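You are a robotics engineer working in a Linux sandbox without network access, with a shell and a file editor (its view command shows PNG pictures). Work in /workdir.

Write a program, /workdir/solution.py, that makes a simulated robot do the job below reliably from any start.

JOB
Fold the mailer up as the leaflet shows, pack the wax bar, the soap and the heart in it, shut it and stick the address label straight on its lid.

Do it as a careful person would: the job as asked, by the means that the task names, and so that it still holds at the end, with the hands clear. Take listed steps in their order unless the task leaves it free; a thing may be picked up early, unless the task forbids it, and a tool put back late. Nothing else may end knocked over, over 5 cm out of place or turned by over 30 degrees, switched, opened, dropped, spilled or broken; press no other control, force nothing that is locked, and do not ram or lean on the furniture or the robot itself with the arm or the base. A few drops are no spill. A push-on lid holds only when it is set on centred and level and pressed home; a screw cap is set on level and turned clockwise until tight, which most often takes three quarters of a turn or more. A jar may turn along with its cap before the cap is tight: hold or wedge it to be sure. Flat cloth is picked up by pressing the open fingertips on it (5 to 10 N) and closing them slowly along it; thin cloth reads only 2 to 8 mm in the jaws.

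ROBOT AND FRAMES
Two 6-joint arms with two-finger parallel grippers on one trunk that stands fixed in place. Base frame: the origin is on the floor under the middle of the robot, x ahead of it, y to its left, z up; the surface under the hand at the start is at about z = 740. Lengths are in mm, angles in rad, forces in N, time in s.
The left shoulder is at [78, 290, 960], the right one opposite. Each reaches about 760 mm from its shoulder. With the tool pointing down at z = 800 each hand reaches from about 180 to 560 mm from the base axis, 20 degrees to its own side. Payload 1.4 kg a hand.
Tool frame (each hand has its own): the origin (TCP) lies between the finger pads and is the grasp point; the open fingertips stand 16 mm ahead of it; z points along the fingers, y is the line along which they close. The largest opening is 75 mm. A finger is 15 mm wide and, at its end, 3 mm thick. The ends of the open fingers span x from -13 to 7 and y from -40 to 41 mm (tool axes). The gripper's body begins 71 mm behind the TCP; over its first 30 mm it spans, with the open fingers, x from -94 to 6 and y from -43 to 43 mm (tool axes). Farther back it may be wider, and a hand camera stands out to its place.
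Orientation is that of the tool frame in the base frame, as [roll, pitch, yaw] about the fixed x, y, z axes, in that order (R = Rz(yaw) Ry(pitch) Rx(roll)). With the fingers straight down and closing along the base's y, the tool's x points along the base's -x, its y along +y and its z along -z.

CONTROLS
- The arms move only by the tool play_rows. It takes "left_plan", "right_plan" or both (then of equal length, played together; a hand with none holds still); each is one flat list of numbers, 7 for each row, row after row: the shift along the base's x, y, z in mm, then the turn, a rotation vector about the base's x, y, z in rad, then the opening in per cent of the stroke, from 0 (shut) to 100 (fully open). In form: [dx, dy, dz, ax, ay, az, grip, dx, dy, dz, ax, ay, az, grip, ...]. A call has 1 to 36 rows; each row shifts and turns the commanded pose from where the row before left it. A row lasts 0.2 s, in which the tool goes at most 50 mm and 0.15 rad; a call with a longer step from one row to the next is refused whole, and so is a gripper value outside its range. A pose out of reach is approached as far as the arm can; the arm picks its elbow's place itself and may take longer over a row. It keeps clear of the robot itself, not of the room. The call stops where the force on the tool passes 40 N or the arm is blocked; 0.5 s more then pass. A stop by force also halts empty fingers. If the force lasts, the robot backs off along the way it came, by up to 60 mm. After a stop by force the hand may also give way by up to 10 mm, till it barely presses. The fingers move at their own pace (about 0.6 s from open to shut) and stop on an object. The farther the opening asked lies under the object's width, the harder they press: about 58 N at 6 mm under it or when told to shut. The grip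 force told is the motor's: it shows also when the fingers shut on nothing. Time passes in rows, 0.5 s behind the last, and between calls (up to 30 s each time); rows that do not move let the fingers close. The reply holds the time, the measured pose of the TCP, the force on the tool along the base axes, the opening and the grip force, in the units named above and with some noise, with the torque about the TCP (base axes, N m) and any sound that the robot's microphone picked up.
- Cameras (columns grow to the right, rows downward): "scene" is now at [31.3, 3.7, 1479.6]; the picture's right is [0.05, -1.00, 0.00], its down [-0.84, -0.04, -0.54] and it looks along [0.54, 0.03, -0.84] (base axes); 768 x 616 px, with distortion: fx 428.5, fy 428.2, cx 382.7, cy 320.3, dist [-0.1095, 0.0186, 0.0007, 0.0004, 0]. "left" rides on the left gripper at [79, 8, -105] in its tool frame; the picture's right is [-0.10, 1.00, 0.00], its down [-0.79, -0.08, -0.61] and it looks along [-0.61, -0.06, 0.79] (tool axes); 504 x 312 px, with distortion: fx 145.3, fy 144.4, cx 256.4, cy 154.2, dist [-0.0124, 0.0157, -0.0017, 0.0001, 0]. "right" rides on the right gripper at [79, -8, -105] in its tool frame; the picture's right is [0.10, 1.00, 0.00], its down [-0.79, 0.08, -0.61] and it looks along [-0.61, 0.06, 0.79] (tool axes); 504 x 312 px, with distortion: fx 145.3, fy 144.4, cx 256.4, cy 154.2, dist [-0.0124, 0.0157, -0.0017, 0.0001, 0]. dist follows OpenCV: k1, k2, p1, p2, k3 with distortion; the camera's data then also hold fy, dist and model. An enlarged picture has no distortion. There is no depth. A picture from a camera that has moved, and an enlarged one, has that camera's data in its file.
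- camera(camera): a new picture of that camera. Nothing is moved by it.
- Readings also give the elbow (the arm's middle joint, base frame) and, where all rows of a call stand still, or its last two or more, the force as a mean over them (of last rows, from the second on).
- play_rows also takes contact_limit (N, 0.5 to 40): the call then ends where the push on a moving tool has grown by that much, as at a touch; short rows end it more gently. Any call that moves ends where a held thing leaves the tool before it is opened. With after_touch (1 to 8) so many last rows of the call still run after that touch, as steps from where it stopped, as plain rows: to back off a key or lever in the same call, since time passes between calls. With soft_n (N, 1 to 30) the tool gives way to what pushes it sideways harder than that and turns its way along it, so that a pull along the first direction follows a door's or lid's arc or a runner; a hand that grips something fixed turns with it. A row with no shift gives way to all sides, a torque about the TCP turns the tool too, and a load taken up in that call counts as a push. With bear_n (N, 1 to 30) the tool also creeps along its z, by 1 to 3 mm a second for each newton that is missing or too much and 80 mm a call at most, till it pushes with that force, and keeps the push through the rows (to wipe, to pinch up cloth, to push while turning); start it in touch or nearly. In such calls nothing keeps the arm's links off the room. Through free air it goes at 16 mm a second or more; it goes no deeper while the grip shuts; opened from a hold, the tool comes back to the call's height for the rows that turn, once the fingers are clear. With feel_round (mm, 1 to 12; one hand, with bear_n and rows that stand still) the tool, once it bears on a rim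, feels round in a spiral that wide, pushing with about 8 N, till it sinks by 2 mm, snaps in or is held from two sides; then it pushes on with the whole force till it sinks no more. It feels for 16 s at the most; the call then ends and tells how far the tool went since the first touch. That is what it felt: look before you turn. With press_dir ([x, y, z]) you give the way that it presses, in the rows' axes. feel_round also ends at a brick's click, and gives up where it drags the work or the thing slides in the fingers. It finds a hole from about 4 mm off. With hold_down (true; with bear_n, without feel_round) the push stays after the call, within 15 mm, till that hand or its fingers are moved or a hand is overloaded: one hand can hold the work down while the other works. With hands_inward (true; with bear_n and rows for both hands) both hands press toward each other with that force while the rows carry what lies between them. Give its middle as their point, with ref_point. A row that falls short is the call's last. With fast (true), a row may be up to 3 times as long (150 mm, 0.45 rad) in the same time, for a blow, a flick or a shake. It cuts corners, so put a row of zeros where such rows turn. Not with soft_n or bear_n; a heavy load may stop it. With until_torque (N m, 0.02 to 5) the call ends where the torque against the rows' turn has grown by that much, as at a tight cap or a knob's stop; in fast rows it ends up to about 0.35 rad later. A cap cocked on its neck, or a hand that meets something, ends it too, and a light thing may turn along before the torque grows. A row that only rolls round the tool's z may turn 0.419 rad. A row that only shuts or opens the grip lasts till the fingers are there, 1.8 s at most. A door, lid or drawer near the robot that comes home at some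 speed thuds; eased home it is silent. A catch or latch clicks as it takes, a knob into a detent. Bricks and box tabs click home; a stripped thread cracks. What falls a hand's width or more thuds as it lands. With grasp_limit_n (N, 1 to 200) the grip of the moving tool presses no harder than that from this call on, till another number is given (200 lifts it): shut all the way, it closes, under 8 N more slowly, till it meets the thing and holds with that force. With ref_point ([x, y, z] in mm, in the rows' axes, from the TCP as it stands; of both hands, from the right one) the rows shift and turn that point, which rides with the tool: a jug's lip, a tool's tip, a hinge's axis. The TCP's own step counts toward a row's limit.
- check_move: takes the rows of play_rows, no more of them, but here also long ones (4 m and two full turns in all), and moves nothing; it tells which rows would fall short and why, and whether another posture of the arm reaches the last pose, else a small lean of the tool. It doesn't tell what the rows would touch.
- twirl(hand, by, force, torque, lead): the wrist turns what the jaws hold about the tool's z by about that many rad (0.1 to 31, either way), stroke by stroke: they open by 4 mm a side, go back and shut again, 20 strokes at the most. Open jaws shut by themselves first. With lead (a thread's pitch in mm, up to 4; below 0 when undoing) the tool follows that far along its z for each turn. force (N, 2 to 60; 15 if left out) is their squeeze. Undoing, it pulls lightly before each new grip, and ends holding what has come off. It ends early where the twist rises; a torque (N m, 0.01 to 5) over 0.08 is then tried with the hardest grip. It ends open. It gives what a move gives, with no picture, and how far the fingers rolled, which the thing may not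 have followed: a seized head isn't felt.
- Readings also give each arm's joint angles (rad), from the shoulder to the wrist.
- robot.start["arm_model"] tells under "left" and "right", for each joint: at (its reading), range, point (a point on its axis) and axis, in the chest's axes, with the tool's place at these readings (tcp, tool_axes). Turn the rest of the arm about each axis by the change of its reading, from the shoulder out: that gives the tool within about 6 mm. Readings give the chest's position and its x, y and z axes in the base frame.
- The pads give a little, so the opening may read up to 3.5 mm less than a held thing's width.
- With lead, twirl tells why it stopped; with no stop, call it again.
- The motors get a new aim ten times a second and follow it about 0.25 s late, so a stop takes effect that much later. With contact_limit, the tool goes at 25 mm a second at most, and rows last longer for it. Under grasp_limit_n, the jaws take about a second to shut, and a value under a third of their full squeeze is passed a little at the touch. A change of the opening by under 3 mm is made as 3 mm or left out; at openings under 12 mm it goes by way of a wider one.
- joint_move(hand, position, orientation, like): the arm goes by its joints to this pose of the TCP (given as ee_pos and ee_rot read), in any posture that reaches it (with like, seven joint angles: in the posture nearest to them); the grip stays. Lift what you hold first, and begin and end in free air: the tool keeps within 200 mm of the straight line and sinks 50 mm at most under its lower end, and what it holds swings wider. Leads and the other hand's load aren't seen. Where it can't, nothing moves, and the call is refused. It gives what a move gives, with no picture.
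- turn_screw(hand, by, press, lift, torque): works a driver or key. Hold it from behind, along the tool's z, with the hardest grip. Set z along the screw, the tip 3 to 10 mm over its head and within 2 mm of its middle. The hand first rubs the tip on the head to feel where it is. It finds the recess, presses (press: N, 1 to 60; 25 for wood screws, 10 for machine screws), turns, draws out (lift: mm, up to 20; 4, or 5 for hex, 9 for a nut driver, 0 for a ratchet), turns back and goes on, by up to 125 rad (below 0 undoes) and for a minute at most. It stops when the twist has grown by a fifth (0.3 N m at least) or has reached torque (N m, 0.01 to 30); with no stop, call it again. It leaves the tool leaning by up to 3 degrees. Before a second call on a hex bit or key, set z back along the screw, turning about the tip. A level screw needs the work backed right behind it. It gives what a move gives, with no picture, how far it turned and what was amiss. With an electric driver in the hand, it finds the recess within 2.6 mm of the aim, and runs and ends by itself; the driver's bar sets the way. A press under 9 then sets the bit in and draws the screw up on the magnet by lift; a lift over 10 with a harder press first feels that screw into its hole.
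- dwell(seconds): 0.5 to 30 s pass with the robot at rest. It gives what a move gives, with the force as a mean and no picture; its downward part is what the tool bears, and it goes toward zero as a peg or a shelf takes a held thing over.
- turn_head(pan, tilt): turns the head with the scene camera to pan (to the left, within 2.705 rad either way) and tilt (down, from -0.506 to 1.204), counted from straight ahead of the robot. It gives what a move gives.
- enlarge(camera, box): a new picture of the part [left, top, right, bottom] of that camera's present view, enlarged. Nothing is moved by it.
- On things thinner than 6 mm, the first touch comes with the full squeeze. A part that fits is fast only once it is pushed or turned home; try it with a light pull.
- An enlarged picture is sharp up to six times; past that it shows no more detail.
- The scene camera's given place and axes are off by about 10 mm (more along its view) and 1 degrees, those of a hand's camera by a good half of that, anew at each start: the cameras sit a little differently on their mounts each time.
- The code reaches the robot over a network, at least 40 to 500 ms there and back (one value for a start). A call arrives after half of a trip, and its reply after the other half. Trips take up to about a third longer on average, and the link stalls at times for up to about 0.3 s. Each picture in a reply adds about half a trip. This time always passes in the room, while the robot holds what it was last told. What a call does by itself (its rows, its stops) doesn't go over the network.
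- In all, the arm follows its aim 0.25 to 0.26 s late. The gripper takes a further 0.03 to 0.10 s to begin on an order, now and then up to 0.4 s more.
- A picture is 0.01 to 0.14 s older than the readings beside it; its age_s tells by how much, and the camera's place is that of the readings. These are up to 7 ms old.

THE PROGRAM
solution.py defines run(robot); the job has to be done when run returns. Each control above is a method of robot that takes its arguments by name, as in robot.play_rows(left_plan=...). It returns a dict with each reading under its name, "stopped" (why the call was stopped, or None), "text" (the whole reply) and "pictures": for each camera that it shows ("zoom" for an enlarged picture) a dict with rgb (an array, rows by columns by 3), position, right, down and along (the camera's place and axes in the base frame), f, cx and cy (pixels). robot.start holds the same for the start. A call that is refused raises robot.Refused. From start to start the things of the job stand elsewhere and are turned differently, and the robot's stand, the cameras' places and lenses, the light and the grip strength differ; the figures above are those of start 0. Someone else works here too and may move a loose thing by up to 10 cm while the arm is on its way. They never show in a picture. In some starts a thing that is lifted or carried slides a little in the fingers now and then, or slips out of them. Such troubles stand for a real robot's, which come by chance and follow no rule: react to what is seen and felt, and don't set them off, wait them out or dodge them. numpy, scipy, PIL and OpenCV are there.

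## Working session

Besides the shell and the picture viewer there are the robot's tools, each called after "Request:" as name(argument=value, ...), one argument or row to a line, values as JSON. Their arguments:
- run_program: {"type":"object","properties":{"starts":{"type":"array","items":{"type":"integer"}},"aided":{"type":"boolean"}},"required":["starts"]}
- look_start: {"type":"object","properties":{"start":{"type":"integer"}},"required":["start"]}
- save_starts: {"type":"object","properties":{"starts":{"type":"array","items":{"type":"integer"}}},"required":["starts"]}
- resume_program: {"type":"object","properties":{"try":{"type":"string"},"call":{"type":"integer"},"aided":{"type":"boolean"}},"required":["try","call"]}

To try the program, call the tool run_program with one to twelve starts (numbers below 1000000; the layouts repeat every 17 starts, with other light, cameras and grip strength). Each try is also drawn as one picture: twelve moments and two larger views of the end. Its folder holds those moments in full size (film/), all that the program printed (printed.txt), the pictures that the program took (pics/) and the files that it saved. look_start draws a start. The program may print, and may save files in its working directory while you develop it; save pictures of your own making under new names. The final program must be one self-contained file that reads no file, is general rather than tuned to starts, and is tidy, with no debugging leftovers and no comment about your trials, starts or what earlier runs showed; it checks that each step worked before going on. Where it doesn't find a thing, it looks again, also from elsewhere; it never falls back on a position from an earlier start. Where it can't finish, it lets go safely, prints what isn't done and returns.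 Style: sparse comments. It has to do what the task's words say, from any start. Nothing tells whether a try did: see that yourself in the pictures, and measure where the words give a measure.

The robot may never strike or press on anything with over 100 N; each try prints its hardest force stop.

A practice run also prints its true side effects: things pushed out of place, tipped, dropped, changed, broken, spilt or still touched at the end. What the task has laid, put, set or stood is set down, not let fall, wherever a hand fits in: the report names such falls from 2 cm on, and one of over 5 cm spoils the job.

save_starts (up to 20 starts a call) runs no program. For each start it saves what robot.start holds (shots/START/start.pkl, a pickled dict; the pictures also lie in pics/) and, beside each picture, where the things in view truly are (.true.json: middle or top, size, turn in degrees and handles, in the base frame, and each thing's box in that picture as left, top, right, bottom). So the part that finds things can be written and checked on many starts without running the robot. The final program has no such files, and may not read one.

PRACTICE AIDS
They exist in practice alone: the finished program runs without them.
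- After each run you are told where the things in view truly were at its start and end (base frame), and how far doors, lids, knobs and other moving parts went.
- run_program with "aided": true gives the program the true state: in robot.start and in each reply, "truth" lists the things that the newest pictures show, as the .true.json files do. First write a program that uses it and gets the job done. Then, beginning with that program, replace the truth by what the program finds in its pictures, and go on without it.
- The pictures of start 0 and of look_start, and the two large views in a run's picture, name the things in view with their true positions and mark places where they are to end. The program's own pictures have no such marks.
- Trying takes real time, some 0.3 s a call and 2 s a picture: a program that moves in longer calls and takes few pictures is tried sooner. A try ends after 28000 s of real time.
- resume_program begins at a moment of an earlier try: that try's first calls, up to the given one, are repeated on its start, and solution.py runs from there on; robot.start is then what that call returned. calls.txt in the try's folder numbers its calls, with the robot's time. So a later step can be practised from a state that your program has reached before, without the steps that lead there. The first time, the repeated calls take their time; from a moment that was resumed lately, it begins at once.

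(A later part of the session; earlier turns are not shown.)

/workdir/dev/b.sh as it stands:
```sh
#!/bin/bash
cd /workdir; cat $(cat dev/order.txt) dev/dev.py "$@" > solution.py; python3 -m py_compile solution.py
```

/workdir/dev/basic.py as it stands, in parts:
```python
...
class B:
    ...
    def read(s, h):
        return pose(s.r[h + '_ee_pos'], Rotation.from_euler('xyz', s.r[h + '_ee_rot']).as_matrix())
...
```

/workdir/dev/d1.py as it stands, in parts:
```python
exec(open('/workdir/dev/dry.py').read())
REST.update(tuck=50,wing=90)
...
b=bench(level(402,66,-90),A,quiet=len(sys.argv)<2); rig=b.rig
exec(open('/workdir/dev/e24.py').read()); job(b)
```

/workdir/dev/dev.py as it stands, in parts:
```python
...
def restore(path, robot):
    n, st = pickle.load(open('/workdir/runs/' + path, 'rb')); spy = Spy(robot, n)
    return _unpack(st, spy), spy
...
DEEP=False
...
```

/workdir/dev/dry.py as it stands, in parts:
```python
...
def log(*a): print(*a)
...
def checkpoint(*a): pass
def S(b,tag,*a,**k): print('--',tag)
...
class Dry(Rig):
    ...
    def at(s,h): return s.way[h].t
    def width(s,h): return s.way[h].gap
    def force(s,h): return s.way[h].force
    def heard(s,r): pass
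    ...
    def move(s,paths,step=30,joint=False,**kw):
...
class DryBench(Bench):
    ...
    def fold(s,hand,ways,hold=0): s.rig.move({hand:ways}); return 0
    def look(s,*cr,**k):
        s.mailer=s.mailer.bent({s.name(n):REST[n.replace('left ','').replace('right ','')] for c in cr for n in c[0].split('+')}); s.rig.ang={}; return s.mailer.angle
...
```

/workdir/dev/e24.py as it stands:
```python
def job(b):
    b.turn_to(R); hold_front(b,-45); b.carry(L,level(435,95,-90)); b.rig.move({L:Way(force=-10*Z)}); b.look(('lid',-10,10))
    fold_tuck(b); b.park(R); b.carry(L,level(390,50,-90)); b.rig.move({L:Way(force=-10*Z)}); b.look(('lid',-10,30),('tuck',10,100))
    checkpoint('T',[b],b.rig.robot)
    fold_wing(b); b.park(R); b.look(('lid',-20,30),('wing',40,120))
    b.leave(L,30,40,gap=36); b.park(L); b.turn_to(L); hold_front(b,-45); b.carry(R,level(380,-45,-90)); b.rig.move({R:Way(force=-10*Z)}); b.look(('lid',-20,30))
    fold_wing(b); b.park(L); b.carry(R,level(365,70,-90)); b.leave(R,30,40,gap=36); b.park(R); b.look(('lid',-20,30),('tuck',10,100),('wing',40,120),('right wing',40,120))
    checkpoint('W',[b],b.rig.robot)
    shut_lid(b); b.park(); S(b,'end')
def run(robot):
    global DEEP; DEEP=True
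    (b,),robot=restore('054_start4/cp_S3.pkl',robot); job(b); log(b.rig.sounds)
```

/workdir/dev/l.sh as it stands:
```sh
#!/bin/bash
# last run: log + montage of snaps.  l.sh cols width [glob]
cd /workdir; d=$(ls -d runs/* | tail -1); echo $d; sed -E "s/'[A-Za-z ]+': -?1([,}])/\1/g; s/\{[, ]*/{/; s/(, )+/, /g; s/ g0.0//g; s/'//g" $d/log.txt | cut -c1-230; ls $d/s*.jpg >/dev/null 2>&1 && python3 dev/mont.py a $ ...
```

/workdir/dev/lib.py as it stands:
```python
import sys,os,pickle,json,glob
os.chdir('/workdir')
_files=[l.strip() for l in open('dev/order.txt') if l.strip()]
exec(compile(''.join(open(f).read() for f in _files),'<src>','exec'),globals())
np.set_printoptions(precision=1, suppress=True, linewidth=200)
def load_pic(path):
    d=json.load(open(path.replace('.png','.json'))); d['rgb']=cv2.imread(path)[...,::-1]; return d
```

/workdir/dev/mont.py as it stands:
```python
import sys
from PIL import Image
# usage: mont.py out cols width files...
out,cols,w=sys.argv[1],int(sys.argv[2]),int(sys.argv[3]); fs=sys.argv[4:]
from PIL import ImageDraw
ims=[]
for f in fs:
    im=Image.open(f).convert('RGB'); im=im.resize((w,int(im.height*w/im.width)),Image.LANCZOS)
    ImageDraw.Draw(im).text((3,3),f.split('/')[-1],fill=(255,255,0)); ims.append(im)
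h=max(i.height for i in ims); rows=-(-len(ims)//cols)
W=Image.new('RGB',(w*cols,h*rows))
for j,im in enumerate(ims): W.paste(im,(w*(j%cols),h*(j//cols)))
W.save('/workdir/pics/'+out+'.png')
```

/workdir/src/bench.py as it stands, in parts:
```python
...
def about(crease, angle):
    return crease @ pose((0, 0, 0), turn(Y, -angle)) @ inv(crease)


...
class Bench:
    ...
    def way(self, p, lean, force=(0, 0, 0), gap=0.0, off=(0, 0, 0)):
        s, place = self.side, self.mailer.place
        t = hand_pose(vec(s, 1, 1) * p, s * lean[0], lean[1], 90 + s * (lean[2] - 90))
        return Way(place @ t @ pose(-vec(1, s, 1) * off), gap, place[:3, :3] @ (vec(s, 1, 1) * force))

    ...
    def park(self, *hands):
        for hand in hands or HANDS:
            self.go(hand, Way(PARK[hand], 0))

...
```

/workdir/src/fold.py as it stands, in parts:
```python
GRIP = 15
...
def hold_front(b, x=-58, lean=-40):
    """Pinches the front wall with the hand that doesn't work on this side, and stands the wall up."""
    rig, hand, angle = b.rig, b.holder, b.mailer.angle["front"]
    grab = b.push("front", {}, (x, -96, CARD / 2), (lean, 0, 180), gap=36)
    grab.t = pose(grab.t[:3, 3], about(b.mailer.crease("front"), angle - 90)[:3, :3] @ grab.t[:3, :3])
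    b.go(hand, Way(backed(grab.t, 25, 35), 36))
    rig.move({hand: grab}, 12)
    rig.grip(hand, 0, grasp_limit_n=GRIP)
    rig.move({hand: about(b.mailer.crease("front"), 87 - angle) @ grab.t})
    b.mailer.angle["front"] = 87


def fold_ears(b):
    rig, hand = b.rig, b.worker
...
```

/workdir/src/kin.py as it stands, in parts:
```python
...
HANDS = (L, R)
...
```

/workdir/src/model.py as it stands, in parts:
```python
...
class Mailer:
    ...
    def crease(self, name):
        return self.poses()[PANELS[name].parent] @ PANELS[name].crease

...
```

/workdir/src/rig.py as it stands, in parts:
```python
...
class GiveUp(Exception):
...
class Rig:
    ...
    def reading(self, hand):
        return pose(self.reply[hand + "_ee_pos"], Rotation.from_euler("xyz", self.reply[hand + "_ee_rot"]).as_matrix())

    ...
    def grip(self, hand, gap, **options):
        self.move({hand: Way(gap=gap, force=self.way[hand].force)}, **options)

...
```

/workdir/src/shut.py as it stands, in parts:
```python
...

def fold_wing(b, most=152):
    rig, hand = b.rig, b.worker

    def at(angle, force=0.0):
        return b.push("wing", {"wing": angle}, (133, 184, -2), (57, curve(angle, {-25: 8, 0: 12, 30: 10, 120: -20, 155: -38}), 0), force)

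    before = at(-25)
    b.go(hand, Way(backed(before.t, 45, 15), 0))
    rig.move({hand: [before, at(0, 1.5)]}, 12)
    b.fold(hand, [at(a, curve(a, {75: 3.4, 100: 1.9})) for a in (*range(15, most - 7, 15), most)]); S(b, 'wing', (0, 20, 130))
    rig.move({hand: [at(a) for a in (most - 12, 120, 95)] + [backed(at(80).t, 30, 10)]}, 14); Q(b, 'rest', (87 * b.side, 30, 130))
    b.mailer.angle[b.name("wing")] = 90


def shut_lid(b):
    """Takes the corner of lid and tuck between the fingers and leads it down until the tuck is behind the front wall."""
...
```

Request:
resume_program(
  try="runs/054_start4",
  call=403,
  aided=true,
)

```text
start 4: the program ran to its end; ended at 662 s after 8 calls; force stops 0; side effects: none; picture: runs/056_start4/film.png
truly, at the start (base frame, mm): mailer middle [386.0, -65.0, 741.0], turned -15.0 degrees; wax bar middle [228.0, 450.0, 748.0], turned -87.0 degrees; mailer inside top [387.0, -61.0, 743.0], turned -15.0 degrees; soap middle [506.0, 306.0, 748.0], turned 0.0 degrees; heart middle [272.0, 283.0, 748.0], turned 176.0 degrees; address label middle [385.0, -379.0, 815.0], turned -63.0 degrees; mailer front wall middle [364.0, -153.0, 741.0], turned to 0.0 degrees (shut 90.0, open 0.0); mailer left lid wing middle [325.0, 137.0, 741.0], turned to 0.0 degrees (shut 90.0, open 0.0); mailer left front ear middle [247.0, -121.0, 741.0], turned to -0.0 degrees (shut 90.0, open 0.0); mailer left outer wall middle [261.0, -33.0, 741.0], turned to -0.0 degrees (shut 90.0, open 0.0); mailer tuck flap middle [453.0, 191.0, 741.0], turned to -0.0 degrees (shut 90.0, open 0.0); mailer left wall top middle [227.0, -24.0, 741.0], turned to 0.0 degrees (shut 90.0, open 0.0); mailer lid middle [431.0, 109.0, 741.0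], turned to -0.0 degrees (shut 90.0, open 0.0); mailer back wall middle [409.0, 23.0, 741.0], turned to -0.0 degrees (shut 90.0, open 0.0); mailer left inner wall middle [194.0, -15.0, 741.0], turned to 0.0 degrees (shut 90.0, open 0.0); mailer left back ear middle [291.0, 52.0, 741.0], turned to 0.0 degrees (shut 90.0, open 0.0)
truly, at the end (base frame, mm): mailer middle [417.0, 60.0, 741.0], turned -90.0 degrees; wax bar middle [228.0, 450.0, 748.0], turned -87.0 degrees; mailer inside top [421.0, 60.0, 743.0], turned -90.0 degrees; soap middle [506.0, 306.0, 748.0], turned 0.0 degrees; heart middle [272.0, 283.0, 748.0], turned 176.0 degrees; address label middle [385.0, -379.0, 815.0], turned -63.0 degrees; mailer left wall top middle [416.0, 155.0, 805.0], turned to 80.8 degrees (shut 90.0, open 0.0); mailer left inner wall middle [416.0, 151.0, 775.0], turned to 98.5 degrees (shut 90.0, open 0.0); mailer left outer wall middle [416.0, 158.0, 773.0], turned to 89.6 degrees (shut 90.0, open 0.0); mailer left front ear middle [383.0, 155.0, 772.0], turned to 89.5 degrees (shut 90.0, open 0.0); mailer left lid wing middle [478.0, 170.0, 863.0], turned to 0.0 degrees (shut 90.0, open 0.0); mailer back wall middle [476.0, 60.0, 773.0], turned to 89.2 degrees (shut 90.0, open 0.0); mailer front wall middle [357.0, 60.0, 773.0], turned to 89.4 degrees (shut 90.0, open 0.0); mailer lid middle [479.0, 60.0, 862.0], turned to -1.5 degrees (shut 90.0, open 0.0); mailer tuck flap middle [482.0, 60.0, 947.0], turned to -0.4 degrees (shut 90.0, open 0.0); mailer right wall top middle [417.0, -35.0, 804.0], turned to 93.5 degrees (shut 90.0, open 0.0)
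truly, parts that move: mailer front wall turns from 90 (shut) to 0 (open) degrees: 0 at the start, 0 to 89.4 on the way, 89.4 at the end; mailer left lid wing turns from 90 (shut) to 0 (open) degrees: 0 at the start, 0 to 0 on the way, 0 at the end; mailer left front ear turns from 90 (shut) to 0 (open) degrees: -0 at the start, -0 to 89.5 on the way, 89.5 at the end; mailer left outer wall turns from 90 (shut) to 0 (open) degrees: -0 at the start, -0 to 89.6 on the way, 89.6 at the end; mailer tuck flap turns from 90 (shut) to 0 (open) degrees: -0 at the start, -0.4 to -0 on the way, -0.4 at the end; mailer left wall top turns from 90 (shut) to 0 (open) degrees: 0 at the start, 0 to 80.8 on the way, 80.8 at the end; mailer lid turns from 90 (shut) to 0 (open) degrees: -0 at the start, -1.5 to -0 on the way, -1.5 at the end; mailer back wall turns from 90 (shut) to 0 (open) degrees: -0 at the start, -0 to 89.2 on the way, 89.2 at the end
```

```bash
cd /workdir && dev/l.sh 4 400 | sed -E 's/ [LR](frontE|backE|outer|top|inner)=[0-9.]+//g'
```

```text
runs/056_start4
[402.4 65.8 -89.4] front=89.2 back=88.8 lid=-0.4 tuck=-0.4 0 0
404 above L[-28.1 -27.  124.5] e[33.  32.7 32. ] f[-5.5 -2.3 -4. ] g36.0 R[ 519.2 -169.9  229.4] e[ 5.3 -1.6  9.3] f[-0.2  0.9 -6.8]
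405   snap 0  lid=-2 front=89 back=89 @=(417, 60, 741, -90, 0)
406 grab L[-13.8 -27.1  71.8] e[31.2 32.4 33.5] f[-2.7 -1.1 -6.4] g36.0 R[ 519.1 -169.9  229.4] e[ 5.2 -1.6  9.3] f[-0.2  0.9 -6.8]
407   snap 1 
408 grip L[-13.3 -27.6  69.9] e[31.7 32.  31.5] f[-4.3 -1.8 -4.9] R[ 519.  -169.9  229.3] e[ 5.2 -1.6  9.2] f[-0.2  0.9 -6.7]
409   snap 2  
410 carry L[-13.8 -25.2  71.7] e[31.2 34.3 33.3] f[-3.7 -1.3 -5.9] R[ 550.  -196.8  229.3] e[ 5.2 -1.6  9.2] f[-0.2  0.9 -6.7]
411   snap 3  
```

View /workdir/pics/a.png

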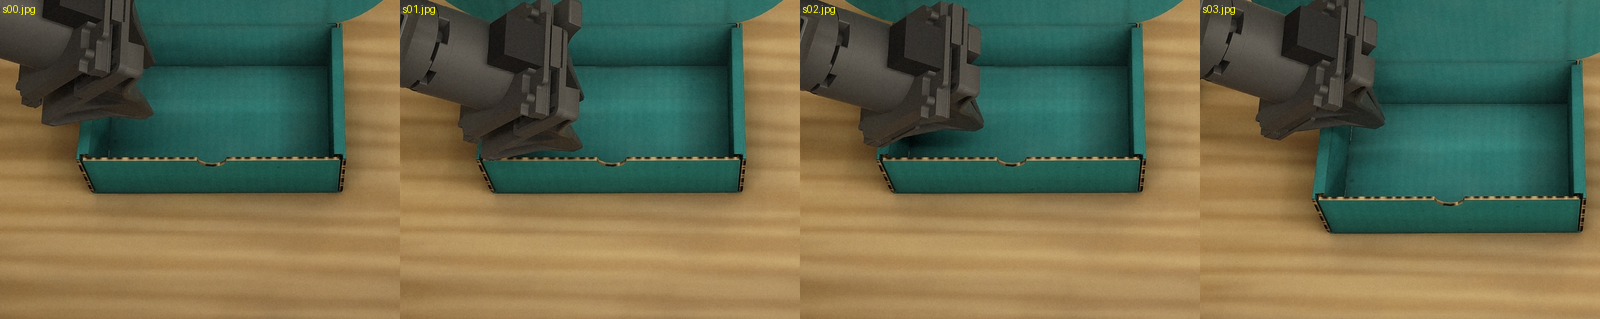

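```bash
cd /workdir && cat >> dev/dev.py <<'E'
def resync(b):
    rig=b.rig; rig.reply=rig.robot.start
    for h in HANDS:
        t=rig.sent[h]; off=np.linalg.norm(rig.reading(h)[:3,3]-t[:3,3])
        rig.heard(rig.robot.joint_move(hand=h,position=[float(v) for v in t[:3,3]],orientation=[float(v) for v in Rotation.from_matrix(t[:3,:3]).as_euler('xyz')]))
        log('resync',h,off,np.linalg.norm(rig.reading(h)[:3,3]-t[:3,3]))
    b.look()
E
sed -i "s/robot); job(b)/robot); resync(b); job(b)/" dev/e24.py
python3 - <<'E'
s=open('/workdir/src/fold.py').read()
s=s.replace('''    rig.grip(hand, 0, grasp_limit_n=GRIP)
    rig.move({hand: about(b.mailer.crease("front"), 87 - angle) @ grab.t})
    b.mailer.angle["front"] = 87''','''    rig.grip(hand, 0, grasp_limit_n=GRIP)
    if rig.width(hand) < 1:
        raise GiveUp("the front wall is not in the fingers")
    if angle < 86:
        rig.move({hand: about(b.mailer.crease("front"), 87 - angle) @ grab.t})
        b.mailer.angle["front"] = 87''')
open('/workdir/src/fold.py','w').write(s)
s=open('/workdir/dev/dry.py').read()
s=s.replace("def width(s,h): return s.way[h].gap","def width(s,h): return max(s.way[h].gap,2.5)")
open('/workdir/dev/dry.py','w').write(s)
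s=open('/workdir/dev/e24.py').read()
s=s.replace("    checkpoint('W',[b],b.rig.robot)\n    shut_lid(b); b.park(); S(b,'end')\n","    checkpoint('W',[b],b.rig.robot)\n")
open('/workdir/dev/e24.py','w').write(s)
E
dev/b.sh dev/e24.py
```

```text
(no output)
```

Request:
resume_program(
  try="runs/054_start4",
  call=403,
  aided=true,
)

```text
start 4: the program ran to its end; ended at 818 s after 91 calls; force stops 0; side effects: none; picture: runs/057_start4/film.png
truly, at the start (base frame, mm): mailer middle [386.0, -65.0, 741.0], turned -15.0 degrees; wax bar middle [228.0, 450.0, 748.0], turned -87.0 degrees; mailer inside top [387.0, -61.0, 743.0], turned -15.0 degrees; soap middle [506.0, 306.0, 748.0], turned 0.0 degrees; heart middle [272.0, 283.0, 748.0], turned 176.0 degrees; address label middle [385.0, -379.0, 815.0], turned -63.0 degrees; mailer front wall middle [364.0, -153.0, 741.0], turned to 0.0 degrees (shut 90.0, open 0.0); mailer left lid wing middle [325.0, 137.0, 741.0], turned to 0.0 degrees (shut 90.0, open 0.0); mailer left front ear middle [247.0, -121.0, 741.0], turned to -0.0 degrees (shut 90.0, open 0.0); mailer left outer wall middle [261.0, -33.0, 741.0], turned to -0.0 degrees (shut 90.0, open 0.0); mailer tuck flap middle [453.0, 191.0, 741.0], turned to -0.0 degrees (shut 90.0, open 0.0); mailer left wall top middle [227.0, -24.0, 741.0], turned to 0.0 degrees (shut 90.0, open 0.0); mailer lid middle [431.0, 109.0, 741.0], turned to -0.0 degrees (shut 90.0, open 0.0); mailer back wall middle [409.0, 23.0, 741.0], turned to -0.0 degrees (shut 90.0, open 0.0); mailer left inner wall middle [194.0, -15.0, 741.0], turned to 0.0 degrees (shut 90.0, open 0.0); mailer left back ear middle [291.0, 52.0, 741.0], turned to 0.0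 degrees (shut 90.0, open 0.0)
truly, at the end (base frame, mm): mailer middle [376.0, 70.0, 741.0], turned -90.0 degrees; wax bar middle [228.0, 450.0, 748.0], turned -87.0 degrees; mailer inside top [380.0, 70.0, 743.0], turned -90.0 degrees; soap middle [506.0, 306.0, 748.0], turned 0.0 degrees; heart middle [272.0, 283.0, 748.0], turned 176.0 degrees; address label middle [385.0, -379.0, 815.0], turned -63.0 degrees; label feeder middle [422.0, -361.0, 777.0], turned -63.0 degrees; mailer left lid wing middle [414.0, 159.0, 863.0], turned to 84.7 degrees (shut 90.0, open 0.0); mailer left wall top middle [375.0, 165.0, 805.0], turned to 80.8 degrees (shut 90.0, open 0.0); mailer left outer wall middle [375.0, 168.0, 773.0], turned to 89.6 degrees (shut 90.0, open 0.0); mailer left inner wall middle [375.0, 161.0, 775.0], turned to 98.5 degrees (shut 90.0, open 0.0); mailer tuck flap middle [423.0, 70.0, 941.0], turned to 38.9 degrees (shut 90.0, open 0.0); mailer front wall middle [317.0, 70.0, 773.0], turned to 89.8 degrees (shut 90.0, open 0.0); mailer lid middle [438.0, 70.0, 862.0], turned to -1.3 degrees (shut 90.0, open 0.0)
truly, parts that move: mailer front wall turns from 90 (shut) to 0 (open) degrees: 0 at the start, 0 to 90.4 on the way, 89.8 at the end; mailer left lid wing turns from 90 (shut) to 0 (open) degrees: 0 at the start, 0 to 145.4 on the way, 84.7 at the end; mailer left front ear turns from 90 (shut) to 0 (open) degrees: -0 at the start, -0 to 89.5 on the way, 89.5 at the end; mailer left outer wall turns from 90 (shut) to 0 (open) degrees: -0 at the start, -0 to 89.6 on the way, 89.6 at the end; mailer tuck flap turns from 90 (shut) to 0 (open) degrees: -0 at the start, -0.4 to 88 on the way, 38.9 at the end; mailer left wall top turns from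 90 (shut) to 0 (open) degrees: 0 at the start, 0 to 80.8 on the way, 80.8 at the end; mailer lid turns from 90 (shut) to 0 (open) degrees: -0 at the start, -3.7 to 1.6 on the way, -1.3 at the end; mailer back wall turns from 90 (shut) to 0 (open) degrees: -0 at the start, -0 to 90.8 on the way, 89.3 at the end
```

```bash
cd /workdir && dev/l.sh 4 400 | sed -E 's/ [LR](frontE|backE|outer|top|inner)=[0-9.]+//g'
```

```text
runs/057_start4
resync left 49.53 1.57
resync right 10.87 1.05
look 0.74 [406.3 56.9 -90.3] front=89.2 back=88.8 lid=-0.4 tuck=-0.4 @=(417, 60, 741
look 0.89 [432.8 95.3 -89.8] front=89.2 back=88.8 lid=0.2 tuck=-0.4 front=90 back=89
416 pinch  R[ 49.   61.9 206. ] e[-1.  -1.2 -4.9] f[ 1.1 -0.4  0.9] g2.2
419 over tuck flap=88 lid=-3 @=(444, 100, 741, -89, 0) R[ 49.2  43.6 180. ] e[-0.8 -2.6 -1. ] f[-0.6  1.6  0.2] g2.4
419 over L[-46.8 -58.7  35.3] e[-1.9 -1.5 -3. ] f[-0.7 -0.2 -8.8] g2.7 R[ 49.2  43.6 180. ] e[-0.8 -2.6 -1. ] f[-0.6  1.6  0.2] g2.4
420   snap 2  
422 back tuck flap=49 lid=0 @=(443, 99, 742, -89, 0) R[ 50.4  38.9 197.9] e[ 0.4  0.5 -2.2] f[ 1.3 -1.   0.6] g2.4
look 0.77 [389.4 52.5 -89.4] front=89.2 back=88.8 lid=2.2 tuck=46.3 @=(399, 56, 742, -89, 0)
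CHECKPOINT T call 427 t 701.8
431 fold Rlid wing=15 back=91 @=(398, 55, 742, -90, 0) R[130.4  42.2 125.1] e[-1.9 -8.3 -1. ] f[-0.1 -2.1  0.1]
433 fold Rlid wing=27 R[127.   34.1 124.5] e[-1.5 -5.  -1.5] f[-1.4 -1.3  0.1]
435 fold Rlid wing=45 R[119.5  24.9 124.5] e[-2.4 -4.1 -1.3] f[-1.6 -1.1  0.4]
437 fold Rlid wing=60 R[109.7  20.9 128.2] e[-3.3 -0.2  2.5] f[-2.1 -1.1 -0.2]
439 fold Rlid wing=80 R[ 97.8  13.5 126.7] e[-4.4 -2.2  1.2] f[-1.7 -0.3  0.2]
441 fold Rlid wing=92 tuck flap=41 R[ 89.7  14.7 125.4] e[-0.7  1.5 -0.1] f[-1.3 -0.1  0.3]
443 fold Rlid wing=105 @=(398, 55, 742, -89, 0) R[ 80.2  14.9 123.5] e[ 1.8  1.  -2. ] f[-1.8  0.7  0.1]
445 fold Rlid wing=123 lid=-2 @=(399, 56, 741, -89, 0) R[ 65.4  19.5 127.8] e[-1.6  1.8  2.2] f[-0.8  0.5 -0. ]
447 fold Rlid wing=134 R[ 57.2  24.7 125.8] e[0.3 0.3 0.1] f[-1.3  1.6 -0.3]
449 fold Rlid wing=148 lid=-4 R[ 49.5  36.5 125.7] e[ 1.5  1.8 -0.1] f[-0.8  1.3  0.2]
450 wing L[-46.  -60.6  35. ] e[-3.  -4.5 -3.3] f[-0.3 -0.2 -8.9] g2.7 R[ 49.4  36.3 125.7] e[ 1.4  1.7 -0.1] f[-0.7  1.3  0.2]
451   snap 4  
453 rest Rlid wing=86 back=89 @=(399, 56, 742, -89, 0) R[124.5  12.7 151.9] e[1.1 1.2 0.2] f[-0.5  0.2 -0.3]
look 0.56 [389.0 52.3 -89.6] front=89.2 back=88.8 lid=2.3 tuck=46.3 Rwing=87.8 lid=-1
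go left 2 0.0
go right 12 0.0
look 0.54 [376.7 -42.1 -90.0] front=89.2 back=88.8 lid=3.7 tuck=46.3 Rwing=87.8 @=(387, -42, 742, -89, 0)
467 fold Llid wing=17 back=91 @=(386, -41, 742, -88, 0) L[-131.2   39.6  124. ] e[ 1.1 -9.3 -1.9] f[-0.2 -2.4  0.3]
469 fold Llid wing=28 L[-127.5   30.8  123.7] e[ 1.  -6.8 -1.7] f[ 1.2 -1.5  0.2]
471 fold Llid wing=44 @=(386, -41, 742, -88, 1) L[-121.1   22.   123.1] e[ 0.8 -5.5 -1.9] f[ 2.2 -0.7  0.3]
473 fold Llid wing=59 lid=2 L[-110.2   18.6  126.5] e[ 2.7 -0.9  1.9] f[ 2.2 -0.8 -0.2]
475 fold Llid wing=78 L[-98.8  13.8 127.7] e[ 3.4 -0.3  3.4] f[ 3.1  0.3 -0.5]
477 fold Llid wing=91 @=(386, -41, 742, -88, 0) L[-90.2  13.6 125.9] e[0.2 2.  1.6] f[ 2.6  0.4 -0.5]
479 fold Llid wing=104 lid=0 tuck flap=39 @=(386, -42, 742, -89, 0) L[-80.7  12.8 122.8] e[-2.3  0.5 -1.5] f[ 2.9  1.3 -0.4]
481 fold Llid wing=120 lid=-2 @=(387, -42, 741, -89, 0) L[-66.9  18.  127.4] e[0.1 1.8 3. ] f[ 2.8  1.9 -1. ]
483 fold Llid wing=132 L[-56.6  23.  125.7] e[0.3 0.3 1. ] f[ 1.4  1.3 -0.5]
485 fold Llid wing=145 L[-49.6  33.9 125.5] e[-1.5  0.8  0.3] f[ 1.8  2.2 -0.9]
486 wing L[-49.5  33.7 125.5] e[-1.5  0.6  0.3] f[ 1.9  2.4 -1. ] R[ 49.6 -61.   35.7] e[ 1.7 -4.8 -2.7] f[ 0.8 -0.  -9. ] g2.9
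487   snap 7  
489 rest Llid wing=85 back=89 @=(387, -42, 742, -89, 0) L[-124.3    8.8  150.5] e[-0.9 -1.2  0. ] f[ 0.2 -0.1 -0.4]
go right 12 0.0
look 0.76 [366.4 67.1 -90.2] front=89.2 back=88.8 lid=1.0 tuck=30.0 Lwing=84.3 Rwing=87.3 @=(376, 70, 741, -90, 
CHECKPOINT W call 494 t 818.0
heard: click, clickheard: click, click
```

View /workdir/pics/a.png

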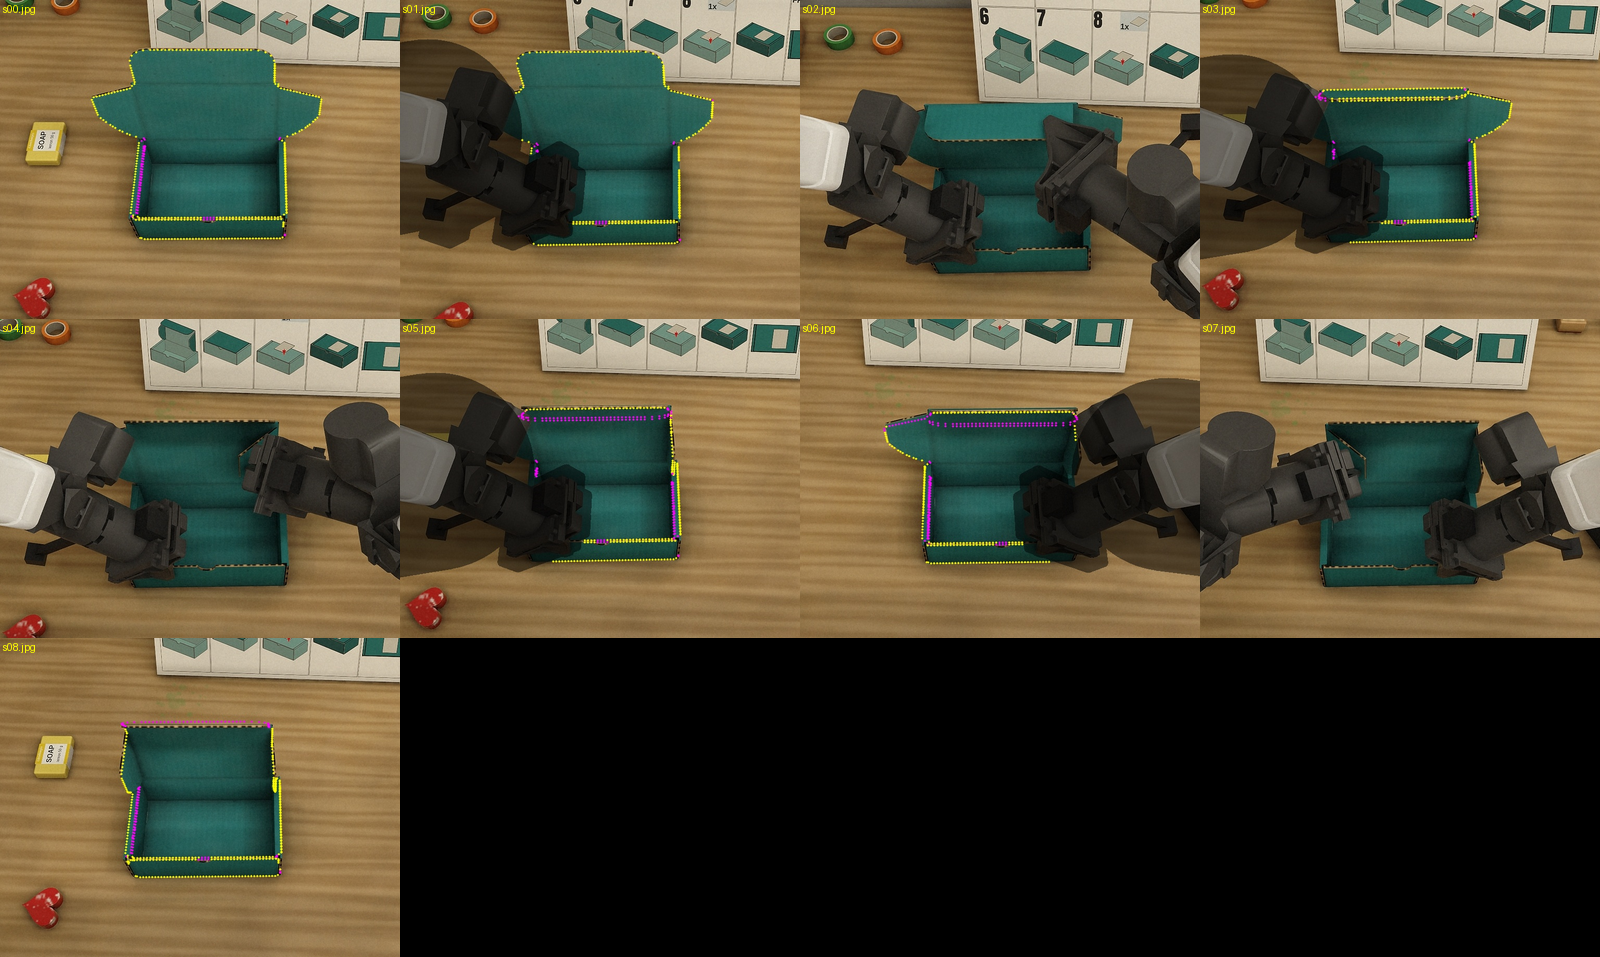

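```bash
cd /workdir && sed -i 's/def fold_wing(b, most=152)/def fold_wing(b, most=158)/' src/shut.py && cat > dev/e26.py <<'E'
def run(robot):
    global DEEP; DEEP=True
    (b,),robot=restore('057_start4/cp_W.pkl',robot); resync(b); b.mailer.angle['lid']=0; b.mailer.angle['tuck']=40
    shut_lid(b); b.park(); S(b,'end'); log(b.rig.sounds)
E
dev/b.sh dev/e26.py; cat > dev/l.sh <<'E'
#!/bin/bash
# last run: log + montage of snaps.  l.sh cols width [glob]
cd /workdir; d=$(ls -d runs/* | tail -1); echo $d; sed -E "s/ [LR](frontE|backE|outer|top|inner)=90.0//g; s/'//g" $d/log.txt | cut -c1-230; ls $d/s*.jpg >/dev/null 2>&1 && python3 dev/mont.py a ${1:-4} ${2:-400} $d/${3:-s*}.jpg
E
```

```text
(no output)
```

Request:
resume_program(
  try="runs/057_start4",
  call=494,
  aided=true,
)

```text
start 4: the program ran to its end; ended at 875 s after 41 calls; force stops 0; side effects: none; picture: runs/058_start4/film.png
truly, at the start (base frame, mm): mailer middle [386.0, -65.0, 741.0], turned -15.0 degrees; wax bar middle [228.0, 450.0, 748.0], turned -87.0 degrees; mailer inside top [387.0, -61.0, 743.0], turned -15.0 degrees; soap middle [506.0, 306.0, 748.0], turned 0.0 degrees; heart middle [272.0, 283.0, 748.0], turned 176.0 degrees; address label middle [385.0, -379.0, 815.0], turned -63.0 degrees; mailer front wall middle [364.0, -153.0, 741.0], turned to 0.0 degrees (shut 90.0, open 0.0); mailer left lid wing middle [325.0, 137.0, 741.0], turned to 0.0 degrees (shut 90.0, open 0.0); mailer left front ear middle [247.0, -121.0, 741.0], turned to -0.0 degrees (shut 90.0, open 0.0); mailer left outer wall middle [261.0, -33.0, 741.0], turned to -0.0 degrees (shut 90.0, open 0.0); mailer tuck flap middle [453.0, 191.0, 741.0], turned to -0.0 degrees (shut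 90.0, open 0.0); mailer left wall top middle [227.0, -24.0, 741.0], turned to 0.0 degrees (shut 90.0, open 0.0); mailer lid middle [431.0, 109.0, 741.0], turned to -0.0 degrees (shut 90.0, open 0.0); mailer back wall middle [409.0, 23.0, 741.0], turned to -0.0 degrees (shut 90.0, open 0.0); mailer left inner wall middle [194.0, -15.0, 741.0], turned to 0.0 degrees (shut 90.0, open 0.0); mailer left back ear middle [291.0, 52.0, 741.0], turned to 0.0 degrees (shut 90.0, open 0.0)
truly, at the end (base frame, mm): mailer middle [376.0, 70.0, 741.0], turned -90.0 degrees; wax bar middle [228.0, 450.0, 748.0], turned -87.0 degrees; mailer inside top [380.0, 70.0, 743.0], turned -90.0 degrees; soap middle [506.0, 306.0, 748.0], turned 0.0 degrees; heart middle [272.0, 283.0, 748.0], turned 176.0 degrees; address label middle [385.0, -379.0, 815.0], turned -63.0 degrees; label feeder middle [422.0, -361.0, 777.0], turned -63.0 degrees; mailer left lid wing middle [414.0, 160.0, 863.0], turned to 84.6 degrees (shut 90.0, open 0.0); mailer left wall top middle [375.0, 165.0, 805.0], turned to 80.7 degrees (shut 90.0, open 0.0); mailer left front ear middle [342.0, 165.0, 772.0], turned to 89.5 degrees (shut 90.0, open 0.0); mailer left outer wall middle [375.0, 169.0, 773.0], turned to 89.6 degrees (shut 90.0, open 0.0); mailer left inner wall middle [375.0, 162.0, 775.0], turned to 98.5 degrees (shut 90.0, open 0.0); mailer tuck flap middle [412.0, 71.0, 924.0], turned to 81.1 degrees (shut 90.0, open 0.0); mailer front wall middle [317.0, 70.0, 773.0], turned to 89.2 degrees (shut 90.0, open 0.0); mailer lid middle [438.0, 71.0, 862.0], turned to -1.3 degrees (shut 90.0, open 0.0)
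truly, parts that move: mailer front wall turns from 90 (shut) to 0 (open) degrees: 0 at the start, 0 to 90.4 on the way, 89.2 at the end; mailer left lid wing turns from 90 (shut) to 0 (open) degrees: 0 at the start, 0 to 145.4 on the way, 84.6 at the end; mailer left front ear turns from 90 (shut) to 0 (open) degrees: -0 at the start, -0 to 89.5 on the way, 89.5 at the end; mailer left outer wall turns from 90 (shut) to 0 (open) degrees: -0 at the start, -0 to 89.6 on the way, 89.6 at the end; mailer tuck flap turns from 90 (shut) to 0 (open) degrees: -0 at the start, -0.4 to 143.1 on the way, 81.1 at the end; mailer left wall top turns from 90 (shut) to 0 (open) degrees: 0 at the start, 0 to 80.8 on the way, 80.7 at the end; mailer lid turns from 90 (shut) to 0 (open) degrees: -0 at the start, -6 to 2.2 on the way, -1.3 at the end; mailer back wall turns from 90 (shut) to 0 (open) degrees: -0 at the start, -0 to 90.8 on the way, 89.4 at the end
```

```bash
cd /workdir && dev/l.sh 4 400
```

```text
runs/058_start4
resync left 0.97 1.1
resync right 3.3 2.02
look 0.65 [366.3 67.1 -90.1] front=89.2 back=88.8 lid=1.0 tuck=30.0 Lwing=84.3 Rwing=87.3 Llid wing=85 Ltop=81 Louter=90 Linner=98 tuck flap=39 front=90 @=(376, 70, 741, -90, 0)
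501 hold Rtop=94 Router=90 Rinner=86 Rlid wing=86 back=89 @=(376, 70, 742, -90, 0) R[94.   6.5 66.2] e[-2.  -3.5  0.2] f[  0.9   0.5 -14.9] g0.0
504 corner tuck flap=137 lid=-6 @=(376, 70, 741, -90, 0) L[-11.8  31.8 170.9] e[ -1.8 -12.3   9.1] f[ 0.8  1.1 -5.5] g40.4
504 corner L[-11.8  31.8 170.9] e[ -1.8 -12.3   9.1] f[ 0.8  1.1 -5.5] g40.4 R[94.2  7.  66.4] e[-1.8 -3.   0.4] f[  0.7   0.5 -15.1] g0.0
505   snap 1  
507 fold lid=2 L[-13.1   5.4 154.7] e[ -3.1 -22.9  -1.7] f[-0.1  0.8 -2.4] g40.4
509 fold tuck flap=143 L[-11.9   5.1 146.4] e[-1.9 -8.7 -2.1] f[ 0.3  0.6 -2.7] g40.4
511 fold tuck flap=137 lid=0 L[-12.3  -3.2 134.2] e[-2.3 -4.2 -4.2] f[ 0.3  1.  -1.9] g40.5
513 fold tuck flap=117 L[-13.7 -13.8 120.4] e[-3.7 -4.1 -6.3] f[ 0.3  0.6 -0.8] g37.4
515 fold tuck flap=81 @=(376, 70, 742, -90, 0) L[-12.7 -18.2 108.3] e[-2.7  0.1 -5.2] f[-0.1 -0.3  0.3] g37.5
517 fold  L[-12.5 -24.4  96. ] e[-2.5  0.7 -4.5] f[-0.3 -0.3  0.8] g37.5
519 fold LfrontE=90 L[-11.  -26.1  90.9] e[-1.   2.5 -2.1] f[-0.2 -0.1  0.3] g34.5
521 fold  L[-12.2 -30.   83.7] e[-2.2  0.6 -4.1] f[-0.5 -0.4  1.1] g34.5
521 in L[-12.2 -30.   83.7] e[-2.2  0.6 -4.1] f[-0.5 -0.4  1.1] g34.5 R[94.3  6.8 66.5] e[-1.7 -3.2  0.5] f[  0.6   0.5 -15.2] g0.0
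522   snap 2  RfrontE=90
CHECKPOINT in call 522 t 851.5
524 down  L[-22.7 -69.6  42. ] e[-14.7 -17.8 -15. ] f[-0.2  0.1  0.4] g62.4
526 f  L[-34.8 -82.4  31.1] e[-26.9 -30.6 -26. ] f[-0.6 -0.8  1.6] g62.4
528 f front=88 @=(376, 70, 741, -90, 0) L[-36.5 -84.4  27.3] e[-28.5 -32.5 -29.8] f[-1.6 -2.6 -0.7] g62.5
531 off @=(376, 70, 742, -90, 0) L[-42.4 -88.1 106.5] e[0.1 0.6 0.6] f[ 0.1  0.2 -0.4] g62.4
go left 2 0.0
534 end L[-384.3 -128.3  218.9] e[-1.7 -1.1 -1.1] f[0.2 0.2 0.8] g0.0 R[ 516.4 -124.8  222.3] e[-0.8  0.6  2.3] f[ 0.  -0.  -1.6] g0.0
535   snap 3  @=(376, 70, 741, -90, 0)
heard: click, clickheard: click, click
```

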